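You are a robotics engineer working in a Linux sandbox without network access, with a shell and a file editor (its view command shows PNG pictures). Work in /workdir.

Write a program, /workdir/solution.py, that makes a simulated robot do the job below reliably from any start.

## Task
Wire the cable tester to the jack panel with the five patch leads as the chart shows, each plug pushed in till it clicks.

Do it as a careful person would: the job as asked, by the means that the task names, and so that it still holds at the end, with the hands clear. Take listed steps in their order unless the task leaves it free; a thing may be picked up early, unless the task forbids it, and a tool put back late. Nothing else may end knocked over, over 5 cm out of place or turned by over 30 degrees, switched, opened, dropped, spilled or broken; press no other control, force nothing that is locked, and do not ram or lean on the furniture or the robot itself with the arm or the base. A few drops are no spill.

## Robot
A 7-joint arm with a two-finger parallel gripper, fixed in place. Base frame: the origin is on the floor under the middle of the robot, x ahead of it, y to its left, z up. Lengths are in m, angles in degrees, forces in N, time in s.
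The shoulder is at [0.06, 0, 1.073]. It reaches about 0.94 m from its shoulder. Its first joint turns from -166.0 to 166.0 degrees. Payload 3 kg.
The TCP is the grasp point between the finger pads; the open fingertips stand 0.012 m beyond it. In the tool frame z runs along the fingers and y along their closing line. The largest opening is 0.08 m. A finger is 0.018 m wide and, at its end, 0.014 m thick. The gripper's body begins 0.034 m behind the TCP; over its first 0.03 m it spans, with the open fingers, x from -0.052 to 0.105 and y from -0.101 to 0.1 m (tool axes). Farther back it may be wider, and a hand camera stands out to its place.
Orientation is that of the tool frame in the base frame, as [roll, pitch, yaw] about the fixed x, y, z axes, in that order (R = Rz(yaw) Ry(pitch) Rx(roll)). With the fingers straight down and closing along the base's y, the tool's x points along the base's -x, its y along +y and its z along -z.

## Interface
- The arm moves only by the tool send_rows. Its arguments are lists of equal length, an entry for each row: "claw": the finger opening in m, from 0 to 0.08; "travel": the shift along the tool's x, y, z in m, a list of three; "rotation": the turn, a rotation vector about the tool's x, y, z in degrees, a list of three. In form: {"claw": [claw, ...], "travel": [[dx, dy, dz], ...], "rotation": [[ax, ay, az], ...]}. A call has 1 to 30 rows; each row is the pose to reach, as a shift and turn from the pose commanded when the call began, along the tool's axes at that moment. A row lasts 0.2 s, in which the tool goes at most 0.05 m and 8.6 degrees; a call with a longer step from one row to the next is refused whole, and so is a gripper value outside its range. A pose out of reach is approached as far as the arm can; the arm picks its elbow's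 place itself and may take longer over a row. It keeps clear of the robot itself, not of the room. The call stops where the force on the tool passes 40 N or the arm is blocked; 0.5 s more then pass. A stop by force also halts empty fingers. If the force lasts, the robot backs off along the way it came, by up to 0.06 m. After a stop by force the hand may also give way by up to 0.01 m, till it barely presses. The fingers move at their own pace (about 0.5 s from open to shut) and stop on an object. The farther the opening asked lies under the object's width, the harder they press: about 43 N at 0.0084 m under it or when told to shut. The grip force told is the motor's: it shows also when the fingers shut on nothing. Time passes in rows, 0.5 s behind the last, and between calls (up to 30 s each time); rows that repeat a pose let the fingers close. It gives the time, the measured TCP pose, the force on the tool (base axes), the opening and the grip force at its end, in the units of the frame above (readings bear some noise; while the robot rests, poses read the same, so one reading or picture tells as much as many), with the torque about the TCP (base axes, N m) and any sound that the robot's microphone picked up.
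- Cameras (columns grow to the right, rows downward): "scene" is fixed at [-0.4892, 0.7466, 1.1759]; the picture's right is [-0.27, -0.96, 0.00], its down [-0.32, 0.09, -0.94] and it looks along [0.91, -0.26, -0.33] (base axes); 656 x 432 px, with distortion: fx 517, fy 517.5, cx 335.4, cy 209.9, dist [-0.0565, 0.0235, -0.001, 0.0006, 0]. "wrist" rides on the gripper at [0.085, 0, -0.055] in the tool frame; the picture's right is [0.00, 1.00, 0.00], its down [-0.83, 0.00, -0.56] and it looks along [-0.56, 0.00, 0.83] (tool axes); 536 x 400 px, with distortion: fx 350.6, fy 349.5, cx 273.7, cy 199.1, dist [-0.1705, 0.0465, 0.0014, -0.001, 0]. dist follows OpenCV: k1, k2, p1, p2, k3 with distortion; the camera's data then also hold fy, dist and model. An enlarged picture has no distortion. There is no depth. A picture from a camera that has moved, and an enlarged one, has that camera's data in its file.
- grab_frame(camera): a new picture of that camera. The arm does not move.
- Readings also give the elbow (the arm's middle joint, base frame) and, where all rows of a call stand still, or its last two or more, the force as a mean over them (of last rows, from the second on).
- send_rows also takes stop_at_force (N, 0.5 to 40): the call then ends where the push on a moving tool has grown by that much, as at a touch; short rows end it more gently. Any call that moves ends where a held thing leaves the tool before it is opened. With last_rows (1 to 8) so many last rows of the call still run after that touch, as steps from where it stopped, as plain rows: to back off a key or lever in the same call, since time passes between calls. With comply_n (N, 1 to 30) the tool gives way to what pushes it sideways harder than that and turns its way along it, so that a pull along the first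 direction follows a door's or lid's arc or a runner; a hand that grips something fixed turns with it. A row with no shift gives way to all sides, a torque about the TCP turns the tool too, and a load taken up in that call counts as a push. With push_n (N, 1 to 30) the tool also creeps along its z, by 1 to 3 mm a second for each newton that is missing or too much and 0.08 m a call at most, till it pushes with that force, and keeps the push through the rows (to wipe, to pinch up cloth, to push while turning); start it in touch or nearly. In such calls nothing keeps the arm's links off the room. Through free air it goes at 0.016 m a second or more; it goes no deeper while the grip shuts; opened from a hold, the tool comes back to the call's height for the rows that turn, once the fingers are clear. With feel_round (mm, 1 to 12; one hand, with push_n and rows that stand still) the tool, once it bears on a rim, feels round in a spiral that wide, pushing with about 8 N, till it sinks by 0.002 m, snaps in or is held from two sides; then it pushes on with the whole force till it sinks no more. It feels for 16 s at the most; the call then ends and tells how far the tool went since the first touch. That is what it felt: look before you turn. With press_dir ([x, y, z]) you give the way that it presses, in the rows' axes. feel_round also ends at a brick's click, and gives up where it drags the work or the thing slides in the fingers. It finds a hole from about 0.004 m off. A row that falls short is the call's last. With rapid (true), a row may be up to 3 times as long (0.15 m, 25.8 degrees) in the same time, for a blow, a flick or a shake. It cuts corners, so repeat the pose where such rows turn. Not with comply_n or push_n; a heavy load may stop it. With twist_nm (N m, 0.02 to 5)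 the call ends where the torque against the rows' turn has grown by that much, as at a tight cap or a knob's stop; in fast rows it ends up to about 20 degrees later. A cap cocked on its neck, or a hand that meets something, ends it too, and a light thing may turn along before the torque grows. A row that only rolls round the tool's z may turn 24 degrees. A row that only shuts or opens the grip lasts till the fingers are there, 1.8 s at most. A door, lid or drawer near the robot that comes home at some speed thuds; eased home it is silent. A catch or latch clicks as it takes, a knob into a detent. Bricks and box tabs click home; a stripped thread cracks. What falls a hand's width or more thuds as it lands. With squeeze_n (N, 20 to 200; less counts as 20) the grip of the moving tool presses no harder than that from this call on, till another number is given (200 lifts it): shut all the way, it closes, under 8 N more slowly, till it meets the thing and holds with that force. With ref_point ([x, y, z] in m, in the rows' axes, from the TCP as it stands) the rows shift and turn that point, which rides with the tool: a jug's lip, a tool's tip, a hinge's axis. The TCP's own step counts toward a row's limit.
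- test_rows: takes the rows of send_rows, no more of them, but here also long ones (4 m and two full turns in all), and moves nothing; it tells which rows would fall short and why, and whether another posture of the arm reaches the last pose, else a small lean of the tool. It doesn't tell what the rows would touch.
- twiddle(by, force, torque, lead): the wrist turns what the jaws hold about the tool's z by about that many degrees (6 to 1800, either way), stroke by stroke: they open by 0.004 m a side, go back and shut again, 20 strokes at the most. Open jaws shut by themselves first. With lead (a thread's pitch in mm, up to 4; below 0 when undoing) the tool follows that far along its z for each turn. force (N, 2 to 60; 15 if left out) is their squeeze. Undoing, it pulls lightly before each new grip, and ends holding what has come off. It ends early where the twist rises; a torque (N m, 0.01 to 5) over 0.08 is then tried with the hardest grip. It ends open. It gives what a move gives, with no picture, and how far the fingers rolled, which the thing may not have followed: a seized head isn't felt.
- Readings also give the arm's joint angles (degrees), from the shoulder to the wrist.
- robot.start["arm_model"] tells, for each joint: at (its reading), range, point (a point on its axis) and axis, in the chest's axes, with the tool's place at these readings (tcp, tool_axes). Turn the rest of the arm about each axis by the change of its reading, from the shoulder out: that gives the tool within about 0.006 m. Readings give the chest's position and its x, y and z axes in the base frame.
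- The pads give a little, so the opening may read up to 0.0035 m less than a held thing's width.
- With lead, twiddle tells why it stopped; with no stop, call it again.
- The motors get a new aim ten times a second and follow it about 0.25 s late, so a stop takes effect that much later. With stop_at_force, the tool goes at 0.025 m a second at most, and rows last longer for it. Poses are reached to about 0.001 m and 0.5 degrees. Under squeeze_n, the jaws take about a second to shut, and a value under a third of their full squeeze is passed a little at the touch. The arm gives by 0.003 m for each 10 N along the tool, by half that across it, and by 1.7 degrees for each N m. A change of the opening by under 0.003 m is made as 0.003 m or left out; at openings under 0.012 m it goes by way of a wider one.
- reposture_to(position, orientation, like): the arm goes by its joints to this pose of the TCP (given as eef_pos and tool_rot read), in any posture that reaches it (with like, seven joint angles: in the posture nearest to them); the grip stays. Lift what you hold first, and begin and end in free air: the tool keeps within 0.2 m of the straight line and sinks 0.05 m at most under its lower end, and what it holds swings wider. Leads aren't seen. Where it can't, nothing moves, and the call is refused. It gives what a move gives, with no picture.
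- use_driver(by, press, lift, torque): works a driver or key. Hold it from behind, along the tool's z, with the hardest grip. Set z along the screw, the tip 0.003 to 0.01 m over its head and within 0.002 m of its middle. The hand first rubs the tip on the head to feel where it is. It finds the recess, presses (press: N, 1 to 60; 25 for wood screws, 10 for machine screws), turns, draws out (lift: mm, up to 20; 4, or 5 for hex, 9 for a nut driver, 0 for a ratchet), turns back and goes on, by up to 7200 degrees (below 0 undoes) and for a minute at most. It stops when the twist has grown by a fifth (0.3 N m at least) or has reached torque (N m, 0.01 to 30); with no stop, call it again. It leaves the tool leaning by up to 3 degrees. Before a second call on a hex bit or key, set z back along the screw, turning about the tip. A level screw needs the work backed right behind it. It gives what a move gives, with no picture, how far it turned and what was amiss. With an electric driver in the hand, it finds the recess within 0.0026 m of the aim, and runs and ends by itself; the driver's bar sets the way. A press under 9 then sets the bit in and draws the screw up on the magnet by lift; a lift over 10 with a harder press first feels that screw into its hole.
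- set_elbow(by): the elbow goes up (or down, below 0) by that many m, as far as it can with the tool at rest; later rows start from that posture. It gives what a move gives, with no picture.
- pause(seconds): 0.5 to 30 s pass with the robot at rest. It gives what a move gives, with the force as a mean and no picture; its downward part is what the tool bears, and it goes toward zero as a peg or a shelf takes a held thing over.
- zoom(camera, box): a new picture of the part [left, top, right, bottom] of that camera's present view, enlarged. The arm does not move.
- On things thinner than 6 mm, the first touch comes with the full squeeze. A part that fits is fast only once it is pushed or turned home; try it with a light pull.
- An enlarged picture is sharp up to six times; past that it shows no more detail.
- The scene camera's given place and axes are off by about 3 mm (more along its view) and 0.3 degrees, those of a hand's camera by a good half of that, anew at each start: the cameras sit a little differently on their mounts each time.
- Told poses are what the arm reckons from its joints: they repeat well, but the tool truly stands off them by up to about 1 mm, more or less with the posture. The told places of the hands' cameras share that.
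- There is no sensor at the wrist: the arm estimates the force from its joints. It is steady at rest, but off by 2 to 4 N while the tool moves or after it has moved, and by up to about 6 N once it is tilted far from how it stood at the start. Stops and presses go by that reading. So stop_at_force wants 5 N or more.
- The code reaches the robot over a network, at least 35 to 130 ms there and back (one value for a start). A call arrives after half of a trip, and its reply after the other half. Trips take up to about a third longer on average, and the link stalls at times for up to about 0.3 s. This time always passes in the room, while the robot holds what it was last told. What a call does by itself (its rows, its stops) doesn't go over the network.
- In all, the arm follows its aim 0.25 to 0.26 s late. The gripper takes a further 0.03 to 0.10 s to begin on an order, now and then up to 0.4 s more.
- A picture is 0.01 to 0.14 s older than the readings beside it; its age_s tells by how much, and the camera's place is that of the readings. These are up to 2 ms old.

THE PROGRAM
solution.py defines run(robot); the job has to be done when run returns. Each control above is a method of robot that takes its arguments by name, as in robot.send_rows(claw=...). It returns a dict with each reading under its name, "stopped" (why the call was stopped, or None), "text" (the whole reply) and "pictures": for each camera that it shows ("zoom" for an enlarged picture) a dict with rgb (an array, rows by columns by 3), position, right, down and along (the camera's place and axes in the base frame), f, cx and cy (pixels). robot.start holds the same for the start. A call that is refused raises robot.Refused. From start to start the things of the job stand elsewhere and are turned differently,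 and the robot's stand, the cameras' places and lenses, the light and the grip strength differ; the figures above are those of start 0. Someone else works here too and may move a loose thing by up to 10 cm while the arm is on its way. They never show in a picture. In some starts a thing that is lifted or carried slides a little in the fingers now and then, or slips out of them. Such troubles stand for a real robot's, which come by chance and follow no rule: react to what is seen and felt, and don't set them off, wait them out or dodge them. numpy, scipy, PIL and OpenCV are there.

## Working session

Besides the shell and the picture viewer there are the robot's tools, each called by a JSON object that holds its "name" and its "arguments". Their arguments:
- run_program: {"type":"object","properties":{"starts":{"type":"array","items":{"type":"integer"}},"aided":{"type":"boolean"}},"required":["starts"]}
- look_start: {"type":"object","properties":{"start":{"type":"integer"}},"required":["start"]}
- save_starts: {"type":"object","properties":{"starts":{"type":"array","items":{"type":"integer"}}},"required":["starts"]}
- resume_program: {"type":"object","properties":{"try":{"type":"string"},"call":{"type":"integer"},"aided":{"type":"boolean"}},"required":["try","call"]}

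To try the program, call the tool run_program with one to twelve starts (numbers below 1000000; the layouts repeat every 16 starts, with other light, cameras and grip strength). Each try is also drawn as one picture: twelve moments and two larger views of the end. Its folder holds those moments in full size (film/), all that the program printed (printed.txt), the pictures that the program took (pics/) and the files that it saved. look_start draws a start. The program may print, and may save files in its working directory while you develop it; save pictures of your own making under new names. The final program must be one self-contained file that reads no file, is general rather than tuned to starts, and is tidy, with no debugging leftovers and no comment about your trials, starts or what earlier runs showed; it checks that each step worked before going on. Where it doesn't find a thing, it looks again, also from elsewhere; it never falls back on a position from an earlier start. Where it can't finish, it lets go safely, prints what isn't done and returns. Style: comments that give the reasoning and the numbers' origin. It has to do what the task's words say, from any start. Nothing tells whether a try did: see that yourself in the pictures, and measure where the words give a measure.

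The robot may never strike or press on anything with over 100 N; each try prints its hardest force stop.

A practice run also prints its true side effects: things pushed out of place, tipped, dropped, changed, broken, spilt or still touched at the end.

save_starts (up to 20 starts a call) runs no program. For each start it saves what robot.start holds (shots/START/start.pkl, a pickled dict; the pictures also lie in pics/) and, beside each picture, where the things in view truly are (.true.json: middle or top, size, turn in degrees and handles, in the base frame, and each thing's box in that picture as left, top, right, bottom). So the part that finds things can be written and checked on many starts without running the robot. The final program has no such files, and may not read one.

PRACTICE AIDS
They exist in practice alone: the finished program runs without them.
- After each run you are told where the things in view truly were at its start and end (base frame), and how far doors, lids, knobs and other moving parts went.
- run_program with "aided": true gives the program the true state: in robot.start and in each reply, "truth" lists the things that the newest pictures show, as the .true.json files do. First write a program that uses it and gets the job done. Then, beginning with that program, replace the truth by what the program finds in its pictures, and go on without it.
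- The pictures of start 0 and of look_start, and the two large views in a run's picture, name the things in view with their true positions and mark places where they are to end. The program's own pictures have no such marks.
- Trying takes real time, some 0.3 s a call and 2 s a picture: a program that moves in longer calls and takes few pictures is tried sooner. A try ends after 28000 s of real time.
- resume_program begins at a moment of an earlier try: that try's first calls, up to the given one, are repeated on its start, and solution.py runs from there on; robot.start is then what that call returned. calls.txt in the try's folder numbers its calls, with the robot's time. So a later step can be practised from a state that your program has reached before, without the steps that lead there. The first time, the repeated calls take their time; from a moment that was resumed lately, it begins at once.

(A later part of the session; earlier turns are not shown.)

```bash
cd /workdir; cat dev/p7_choose.py; cat dev/e_x.py
```

```text
# ------------------------------------------------- choosing the next move

# With this grip the hand leans back far enough to clear the box at the jack.
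WIRING_GRIP = Grip(0, 25)
# The pads turn a plug straight as they close. At 30 degrees that moves it 3.5 mm
# forward (by the square of the angle), and at 60 it all but slides out.
WIRING_SKEWS = (0, 15, -15, 30, -30)
# A twisted cord holds its plug up on an edge; a hand that is rolled can still
# take it by its sides. Its body then clears the bench by 7 mm, and the lower
# finger keeps it 3 mm higher on the plug.
ROLLED_GRIP, ROLL = Grip(0, 25, 0.003), 20
# For shifting, an upright hand suits the arm best; near the base a leaning one runs the wrist into its limit.
SHIFT_GRIPS = [Grip(0, 0), Grip(180, 0), Grip(180, -25), WIRING_GRIP, Grip(180, 25), Grip(0, -25)]

# A lead is stiff and keeps the shape of a V. Pushed about on the bench, its
# free plug would slide over the edge, so it is lifted till it hangs and then
# laid down along the boxes.
HANG_HEIGHT = 0.5    # of the held plug; the free one hangs 0.42 m lower
HANG_BEHIND = 0.085  # the free plug hangs so far behind the held one
LAY_TURN = 55.0      # the held plug points so far away from the landing place
LANDING_BACK = 0.075  # the free plug lands so far behind the held one's last place
BEFORE_JACK = -0.05  # that place; the landing is then between the boxes and the bench's edge
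LEG = 0.24           # from a plug's middle to the bend of the V
SHIFT_LIFT = 0.06    # takes the fingers over the cords that are wired
HAUL = 0.1           # a buried lead is drawn so far before the next look at it
LONGEST_SPAN = 0.29  # a free plug farther from the jack gets dragged to this


class Pinch:
    """How the fingers come down on a plug, or on its cord at a (point, heading)."""

    def __init__(self, plug, grip, skew, cord=None, roll=0):
        self.plug, self.grip, self.skew, self.on_cord = plug, grip, skew, cord is not None
        self.point, self.heading = cord or (plug.middle, plug.heading)
        heading, slant, lean = self.heading + skew, np.radians(abs(skew)), np.radians(abs(grip.lean))
        if self.on_cord:
            # A cord is thin, so the fingers' lowest corner goes right down to the bench.
            height = BENCH_Z + 0.013 * np.cos(lean) + 0.009 * np.sin(lean)
            pose = grip.pose(self.point - PADS_AT[0] * level(heading), heading).at_height(height)
            thick = 0.004
        else:
            ahead = 0.0035 * min((skew / 30) ** 2, 1) * level(plug.heading)
            thick = 0.019 if roll else 2 * BODY[1]
            pose = grip.pose(self.point + ahead + (thick / 2 - BODY[1]) * UP, heading, roll=roll)
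        self.pose = pose.unwound()
        # The thing's width across the 18 mm of the pads, and some 5 mm of air each side.
        self.claw = (thick + 0.008) / np.cos(slant) + 0.018 * np.tan(slant) + 0.003

    def shift_way(self, shift):
        """Up, across and down."""
        end = self.pose.shifted(shift)
        return self.pose.shifted(SHIFT_LIFT * UP), end.shifted(SHIFT_LIFT * UP), end


class Laying:
    """A way to lay a lead down. The held plug ends at `end` with `heading` (in the
    tester's axes), before a jack of `box` if one is given; the free one lands
    `chord` m to its left (side 1) or right (side -1)."""

    def __init__(self, end, heading, side, chord, box=None):
        self.end, self.heading, self.side, self.chord, self.box = end, heading, side, chord, box

    def places(self, points):
        """The tester's (x, y) for points given in the axes of the held plug at its end."""
        return self.end + np.asarray(points) @ turned(self.heading)[:2, :2].T

    def way(self):
        """The held plug's (x, y, height, turn, pitch) in the tester's axes. Up high the
        hand is kept upright, where the arm has the most room to move."""
        turn, upright = -LAY_TURN * self.side, -WIRING_GRIP.lean
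        x, y = (-LANDING_BACK, self.side * self.chord) + HANG_BEHIND * level(turn)[:2]
        way = np.array([(x, y, HANG_HEIGHT, turn, upright),
                        (x, y, 0.42, turn, upright),
                        (-0.03, 0.45 * y, 0.28, turn, upright),
                        (-0.02, 0, 0.16, 0.6 * turn, -15),
                        (0, 0, 0.09, 0, 0)])
        way[:, :2] = self.places(way[:, :2])
        way[:, 3] += self.heading
        return way

    def landing(self):
        """Where the free plug may come to lie: within some 3 cm of its aim."""
        spans = np.arange(min(self.chord, LONGEST_SPAN) - 0.03, self.chord + 0.03, 0.01)
        return self.places(grid([-0.09, -0.06, -0.03], self.side * spans))

    def shape(self):
        """Points along the V as it comes to lie."""
        bend = (-0.03 - np.sqrt(LEG ** 2 - self.chord ** 2 / 4), self.side * self.chord / 2)
        return self.places(np.vstack([along((0, 0), bend, 8),
                                      along((-0.06, self.side * self.chord), bend, 8)]))


class Bench:
    """What the latest pictures show, and which moves that allows."""

    def __init__(self, tester, panel, chart):
        self.tester, self.panel, self.chart = tester, panel, chart
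        self.boxes = (tester, panel)
        self.box_blocks = tester.blocks() + panel.blocks()
        # The chart stands somewhere behind the boxes; the hand keeps out of there.
        self.chart_block = (tester.origin, tester.axes, (0.12, -0.42, -0.05), (0.5, 0.18, 0.24))
        self.seated = {}  # (colour, box) -> the side on which that plug's partner was laid
        self.failed = []  # the poses of pinches that came to nothing
        self.sights, self.plan, self.plugs = [], None, []

    def jack(self, colour, box):
        return box.jack(self.chart[colour][box is self.panel])

    def jack_y(self, colour, box):
        return self.tester.local(self.jack(colour, box))[1]

    def ends_in(self, colour):
        return [box for box in self.boxes if (colour, box) in self.seated]

    def loose(self, colour):
        return [plug for plug in self.plugs if plug.colour == colour]

    def holding(self, x, y, height, turn, pitch=0.0):
        """The hand's pose that has the held plug at a place in the tester's axes."""
        return WIRING_GRIP.pose(self.tester.point(x, y, height - JACK_HEIGHT),
                                self.tester.heading + turn, pitch).unwound()

    # Reading the pictures.

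    def sight(self, view, pose, claw):
        hulls = [origin + block(low - 0.002, high + 0.002, 0.05) @ axes.T
                 for origin, axes, low, high in self.box_blocks]
        return Sight(view, hulls + np.split(pose.position + finger_points(claw) @ pose.axes.T, 2))

    def may_hold_plug(self, place):
        x, y, _ = self.tester.local(place)
        behind_boxes = x > 0.1 and -0.42 < y < 0.16
        return self.plan.inside(place) > -0.012 and x < 0.28 and not behind_boxes

    def in_jack(self, plug, sight):
        """Whether a plug that seems to lie on the bench is really one up in a jack."""
        pixel = sight.view.project(plug.middle)
        there = sight.view.at_height(pixel, self.tester.origin[2])
        return any(np.linalg.norm(self.seat(*end) - there) < 0.015 for end in self.seated)

    def seat(self, colour, box):
        """The middle of a plug that is home: its body touches the bezel."""
        return self.jack(colour, box) - BODY[0] * box.axes[:, 0]

    def shown_in(self, colour, box, sight, most_bare):
        """Whether a picture shows the plug's colour where its body should be.
        Other leads may cross it, so only the bare bench or box speak against it."""
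        points = self.seat(colour, box) + grid(np.arange(-0.014, 0.009, 0.002), span(0.004, 0.002),
                                               [0.004]) @ box.axes.T
        shown = sight.labels_at(points, True)
        return alike(shown, colour).mean() > 0.35 and np.isin(shown, (UNSEEN, MAT, OTHER)).mean() < most_bare

    def take_in(self, sights):
        self.sights, self.plan = sights, Plan(self.tester, sights)
        found = distinct([plug for sight in sights for plug in sight.plugs(self.may_hold_plug)
                          if not self.in_jack(plug, sight)])
        due = {colour: 2 - len(self.ends_in(colour)) for colour in NAMES}
        # The count of the loose plugs settles what their brightness leaves open.
        pale = [plug for plug in found if plug.colour >= WHITE][:due[WHITE] + due[GREY]]
        whites = np.clip(sum(p.colour == WHITE for p in pale), len(pale) - due[GREY], due[WHITE])
        for k, plug in enumerate(sorted(pale, key=lambda p: -p.shine)):
            plug.colour = WHITE if k < whites else GREY
        self.plugs = pale + [plug for colour in (RED, YELLOW, BLUE)
                             for plug in [p for p in found if p.colour == colour][:due[colour]]]

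    def across_jacks(self, colour):
        """Whether a loose lead hangs across the jacks. Pale ones do not stand out from the bezels."""
        count = 0
        for box in self.boxes if colour < WHITE and not self.ends_in(colour) else ():
            points = box.origin + grid([0.0], span(box.offsets[0] + 0.012, 0.002),
                                       span(0.014, 0.002)) @ box.axes.T
            sight = min(self.sights,
                        key=lambda s: np.linalg.norm(s.view.project(box.origin) - s.view.centre))
            # The face and the bezels mirror the leads, but dimmer than the mat.
            paint = sight.view.sample(sight.view.colour, sight.view.project(points))
            bright = paint.max(1) > 0.8 * sight.mat_level
            count += (bright & (sight.labels_at(points, True) == colour)).sum()
        return count > 15

    # Where the hand can go.

    def room(self, colour):
        return self.plan.room(colour, [plug.middle + 0.02 * plug.axes[:, 0] for plug in self.loose(colour)])

    def hand_fits(self, pose, claw, margin=0.0):
        # A plug in a jack counts by its core, as the hand may pass it closer than a box.
        plugs = [(self.jack(colour, box), box.axes, (-0.034, -0.003, -JACK_HEIGHT), (0, 0.003, -0.002))
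                 for colour, box in self.seated]
        return (pose.reach_left > margin and
                room_for(pose, claw, self.box_blocks + [self.chart_block] + plugs) > 0.006 + margin)

    def fingers_fit(self, pinch):
        """Whether nothing but the pinched thing lies under and between the fingers."""
        pose = pinch.pose
        tip = (pose.position + 0.0125 * pose.axes[:, 2]) * (1, 1, 0) + BENCH_Z * UP
        points = tip + grid(span(0.012, 0.002), span(pinch.claw / 2 + 0.016, 0.002),
                            [0.0]) @ turned(pose.heading).T
        x, y, _ = ((points - pinch.point) @ turned(pinch.heading)).T
        # Seen from aside, a plug's top shows up to 7 mm beyond its foot.
        beside = np.abs(y) > (0.007 if pinch.on_cord else np.where(x > BOOT_END, 0.014, 0.009))
        # Closer in, another lead is known by its colour. Pinched along, it would hang on a finger.
        shown = self.plan.at(self.plan.leads, points)
        foreign = (np.abs(y) > 0.005) & (x < 0.002) & ~alike(shown, pinch.plug.colour)
        return (shown[beside | foreign] > 0).sum() < 3

    def fits(self, pinch):
        return (not any(pinch.pose.near(pose, 0.012, 18) for pose in self.failed)
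                and self.fingers_fit(pinch) and self.hand_fits(pinch.pose, pinch.claw))

    def wiring_pinch(self, plug):
        """The straightest pinch with which this plug can go into a jack, or None."""
        # The camera comes down 10 cm behind the plug, 2 cm over the bench. A cord
        # that rises to lean on a box is in its way, unless the hand is well turned.
        skews = (-30, 30) if self.across_jacks(plug.colour) else WIRING_SKEWS
        return next(filter(self.fits, (Pinch(plug, WIRING_GRIP, s) for s in skews)), None)

    def cord_of(self, plug):
        """(point, heading) along the first 12 cm of a plug's cord, as far as it can be followed."""
        point, heading = plug.middle + BOOT_END * level(plug.heading), plug.heading
        turns = span(40, 2.5)
        for _ in range(10):
            fan = np.array([point - 0.012 * level(heading + turn) for turn in turns])
            runs, count = ndimage.label(alike(self.plan.at(self.plan.leads, fan), plug.colour))
            if count == 0:
                return
            # Where cords meet, this one is the one that goes on straightest.
            heading += min((turns[runs == k + 1].mean() for k in range(count)), key=abs)
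            point = point - 0.012 * level(heading)
            yield point, heading

    def free_place(self, plug, room, gap=0.03):
        """Whether a plug could lie there and be taken for wiring."""
        length = plug.middle + np.outer(span(0.02, 0.01), level(plug.heading))
        return (self.plan.inside(plug.middle) > 0.03 and self.plan.at(room, length).min() >= gap
                and all(np.linalg.norm(plug.middle - self.jack(plug.colour, box)) < LONGEST_SPAN + 0.02
                        for box in self.ends_in(plug.colour))
                and any(self.hand_fits(p.pose, p.claw, 0.009)
                        for p in (Pinch(plug, WIRING_GRIP, s) for s in WIRING_SKEWS)))

    def good_shifts(self, plug):
        """Shifts to places where a plug could be taken for wiring, the shortest first."""
        shifts, gap = grid(span(0.16, 0.01), span(0.16, 0.02), [0.0]) @ self.tester.axes.T, 0.03
        if self.across_jacks(plug.colour):
            # A lead that leans on a box topples, plugs and all, unless it is drawn straight out.
            shifts, gap = np.outer(np.arange(0.02, 0.12, 0.01), level(plug.heading)), 0.0
        room = self.room(plug.colour)
        others = [p.middle for p in self.plugs if np.linalg.norm(p.middle - plug.middle) > 0.012]
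        return (s for s in sorted(shifts, key=np.linalg.norm) if np.linalg.norm(s) > 0.015
                and all(np.linalg.norm(plug.middle + s - other) > 0.05 for other in others)
                and self.free_place(plug.shifted(s), room, gap))

    def can_shift(self, pinch, shift):
        up, over, down = pinch.shift_way(shift)
        return self.hand_fits(up.toward(over, 0.5), pinch.claw) and self.hand_fits(down, pinch.claw)

    def shifting(self, plug):
        """For a plug that lies badly: any pinch, and the shortest shift to a good place."""
        shifts = list(itertools.islice(self.good_shifts(plug), 6))
        # The straighter the pinch and the nearer to the plug, the surer the plug follows.
        ways = sorted(itertools.product(enumerate([None, *self.cord_of(plug)]), span(60, 15), SHIFT_GRIPS),
                      key=lambda way: 35 * np.sqrt(way[0][0]) + abs(way[1]) + 0.8 * abs(way[2].lean))
        pinches = (Pinch(plug, grip, skew, cord) for (_, cord), skew, grip in ways)
        return next(((pinch, shift) for pinch in filter(self.fits, pinches) for shift in shifts
                     if self.can_shift(pinch, shift)), (None, None))

    def approach(self, plug):
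        """(pinch, shift): no shift if the plug can be wired at once, no pinch if it cannot be had."""
        pinch = self.wiring_pinch(plug)
        return (pinch, None) if pinch else self.shifting(plug)

    def hauling(self, colour):
        """For a lead of which no plug can be had: (pinch, shift) to draw it along the
        boxes by its cord, toward the nearer end of the bench if there is room."""
        stretches = [(point, heading, self.tester.local(point))
                     for point, heading in self.plan.stretches(colour)]
        if not stretches:
            return None, None
        outward = 1 if np.mean([place[1] for _, _, place in stretches]) > np.mean(self.plan.ends) else -1
        for side in (outward, -outward):
            # Taken by the part that goes ahead, the rest of the lead trails behind it.
            for point, heading, (x, _, _) in sorted(stretches, key=lambda s: -side * s[2][1]):
                shift = self.tester.axes @ (np.clip(x, -0.13, -0.08) - x, side * HAUL, 0)
                if self.plan.inside(point + shift) < 0.04 or np.linalg.norm(shift) > 2 * HAUL:
                    continue
                for skew, grip in itertools.product(WIRING_SKEWS, SHIFT_GRIPS):
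                    pinch = Pinch(Plug(colour, point, heading), grip, skew, (point, heading))
                    if self.fits(pinch) and self.can_shift(pinch, shift):
                        return pinch, shift
        return None, None

    # Which lead to begin, and how. Costs only rank the choices: a small
    # inconvenience counts about 1, a likely second try 4 or 5, a blocked way 12.

    def on_mat(self, places):
        """Points on the bench for places (x, y) in the tester's axes."""
        return self.tester.origin + places @ self.tester.axes[:, :2].T + (BODY[2] - JACK_HEIGHT) * UP

    def crowding(self, room, places):
        """From 0 where no other lead is within 4 cm of the places, to 1 right on them."""
        return np.clip(1 - self.plan.at(room, self.on_mat(places)) / 0.04, 0, 1).mean()

    def can_lay(self, laying):
        poses = [self.holding(*place) for place in laying.way()]
        return (poses[0].reach_left > 0.05 and all(pose.reach_left > 0 for pose in poses)
                and abs(poses[0].heading - poses[-1].heading) < 180
                and self.plan.inside(self.on_mat(laying.landing())).min() > 0.02)

    def layings(self, colour, side):
        """(cost, laying) for each way to lay a lead to a jack, its free plug on this side."""
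        room = self.room(colour)
        for box, chord in itertools.product(self.boxes, (0.22, 0.25, 0.28, 0.31, 0.34)):
            laying = Laying((BEFORE_JACK, self.jack_y(colour, box)), 0, side, chord, box)
            if self.can_lay(laying):
                # Laid away from the other box, the lead has to be turned over later.
                turned_over = (side > 0) != (box is self.panel)
                crowding = self.crowding(room, laying.landing())
                yield 12 * crowding + turned_over + 15 * abs(chord - 0.28), laying

    def parkings(self, colour, side):
        """(cost, laying) for the best ways to lay a lead beside the boxes, all of it on the mat."""
        room = self.room(colour)
        others = np.array([p.middle for p in self.plugs if p.colour != colour]).reshape(-1, 1, 3)
        ends = grid(np.arange(-0.12, 0.01, 0.03), np.arange(-0.66, 0.43, 0.03))
        # The boxes and all that lies behind them; a plug there could not be seen.
        taken = (self.tester.origin, self.tester.axes, (0.0, -0.39, -0.1), (0.5, 0.125, 0.1))
        for chord in (0.14, 0.18):
            choices = []
            for end, heading in itertools.product(ends, range(135, 226, 15)):
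                laying = Laying(end, heading, side, chord)
                shape = self.on_mat(laying.shape())
                # A lead may stray by several centimetres, and one that gets over the edge is lost.
                to_edge, to_boxes = self.plan.inside(shape).min(), gap_to(shape, *taken)
                if min(to_edge, to_boxes) > 0.035:
                    covered = (np.linalg.norm(others - shape, axis=2).min(1) < 0.04).sum()
                    crowding = (4 * self.crowding(room, laying.landing())
                                + 2 * self.crowding(room, laying.shape()))
                    safety = 100 * (min(to_edge, 0.13) + min(to_boxes, 0.05))
                    choices.append((covered + crowding - safety, laying))
            for cost, laying in sorted(choices, key=lambda choice: choice[0]):
                plug = Plug(colour, self.on_mat(laying.end), self.tester.heading + laying.heading)
                if self.can_lay(laying) and self.free_place(plug, room):
                    yield cost, laying
                    break

    def before_boxes(self, plug):
        x, y, _ = self.tester.local(plug.middle)
        return x < 0 and self.tester.local(self.panel.jack(-1))[1] < y < self.tester.offsets[0]

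    def in_the_way(self, plug, colour):
        """Whether a plug lies straight before a jack of this other lead, right under its cord to be."""
        x, y, _ = self.tester.local(plug.middle)
        return (plug.colour != colour and x < 0
                and any(abs(y - self.jack_y(colour, box)) < 0.04 for box in self.boxes))

    def burial(self, colour):
        """How many other loose plugs this lead would cover once it is wired. Those
        up to 7 cm beside it count in part, as the hand needs room there too."""
        left, right = (self.jack_y(colour, box) for box in self.boxes)
        places = (self.tester.local(p.middle) for p in self.plugs if p.colour != colour)
        return sum(np.clip(1 + min(y - right, left - y) / 0.07, 0, 1) for x, y, _ in places if x < 0)

    def openings(self):
        """(cost, plug, laying) for each way to begin a lead."""
        for plug in self.plugs:
            pinch, shift = self.approach(plug)
            if pinch is None:
                continue
            cost = abs(pinch.skew) / 60 if shift is None else 2 + 35 * np.linalg.norm(shift)
            cost += 5 * self.burial(plug.colour)
            cost += 4 * sum(np.linalg.norm(pose.position - plug.middle) < 0.025 for pose in self.failed)
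            if self.across_jacks(plug.colour):
                # It would be in the others' way. Drawn by the plug that is nearer to
                # the panel, it stays leaning on the box and does not slip off its end.
                inner = min(self.loose(plug.colour),
                            key=lambda p: np.linalg.norm(p.middle - self.panel.origin))
                cost -= 12 + 8 * (plug is inner)
            # The V lies down without a twist when the free plug keeps to its side.
            sides = [np.sign((other.middle - plug.middle) @ plug.axes[:, 1])
                     for other in self.loose(plug.colour) if other is not plug]
            for side in sides or (-1, 1):
                for more, laying in self.layings(plug.colour, side):
                    yield cost + more + 2 * (not sides), plug, laying

import random, os
def run(robot):
    rng=random.Random(int(robot.start['pictures']['scene']['rgb'].astype(int).sum()))
    skew,chord=rng.choice([(-30,),(-15,-30),(30,)]),rng.choice([0.28,0.34])
    job=Job(robot);job.get_bearings();B=job.bench
    _log('EXP',skew,chord)
    wp=Bench.wiring_pinch
    def wiring_pinch(self,plug):
        if self.across_jacks(plug.colour): return next(filter(self.fits,(Pinch(plug,WIRING_GRIP,s) for s in skew)),None)
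        return wp(self,plug)
    Bench.wiring_pinch=wiring_pinch
    shots=[0]
    def shot(tag,at):
        v=View(robot.start['pictures']['scene']);u=v.project(np.array(at));shots[0]+=1
        w=130;box=[int(np.clip(u[0]-w,0,656-2*w)),int(np.clip(u[1]-w*.66,0,432-1.32*w))];box+= [box[0]+2*w,box[1]+int(1.32*w)]
        r=robot.zoom(camera='scene',box=box);cv2.imwrite(f'z{shots[0]:02d}_{tag}.png',r['pictures']['zoom']['rgb'][...,::-1])
    carry=Job.carry
    def c2(self,*way):
        if len(way)==4 and self.held.plug.colour==YELLOW and way[0].position[2]>1.1: shot('hang',self.arm.pose.position-0.12*UP)
        carry(self,*way)
    Job.carry=c2
    fe=Job.first_end
    def f2(self,colour,laying): 
        if not self.laid[colour]: laying=Laying((BEFORE_JACK,B.jack_y(YELLOW,B.tester)),0,-1,chord,B.tester)
        fe(self,colour,laying)
    Job.first_end=f2
    for _ in range(7):
        try:
            job.survey()
            if B.ends_in(YELLOW): break
            job.begin_lead()
        except Trouble as t:
            print(t);job.clear_hand(t)
    else: return
    shot('laid',B.tester.point(-0.08,-0.05,0.02))
    job.unplug(YELLOW,B.tester)
    job.first_end(YELLOW,Laying((BEFORE_JACK,B.jack_y(YELLOW,B.panel)),0,-1,0.28,B.panel))
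    job.survey();shot('laid',B.tester.point(-0.08,-0.25,0.02))
```

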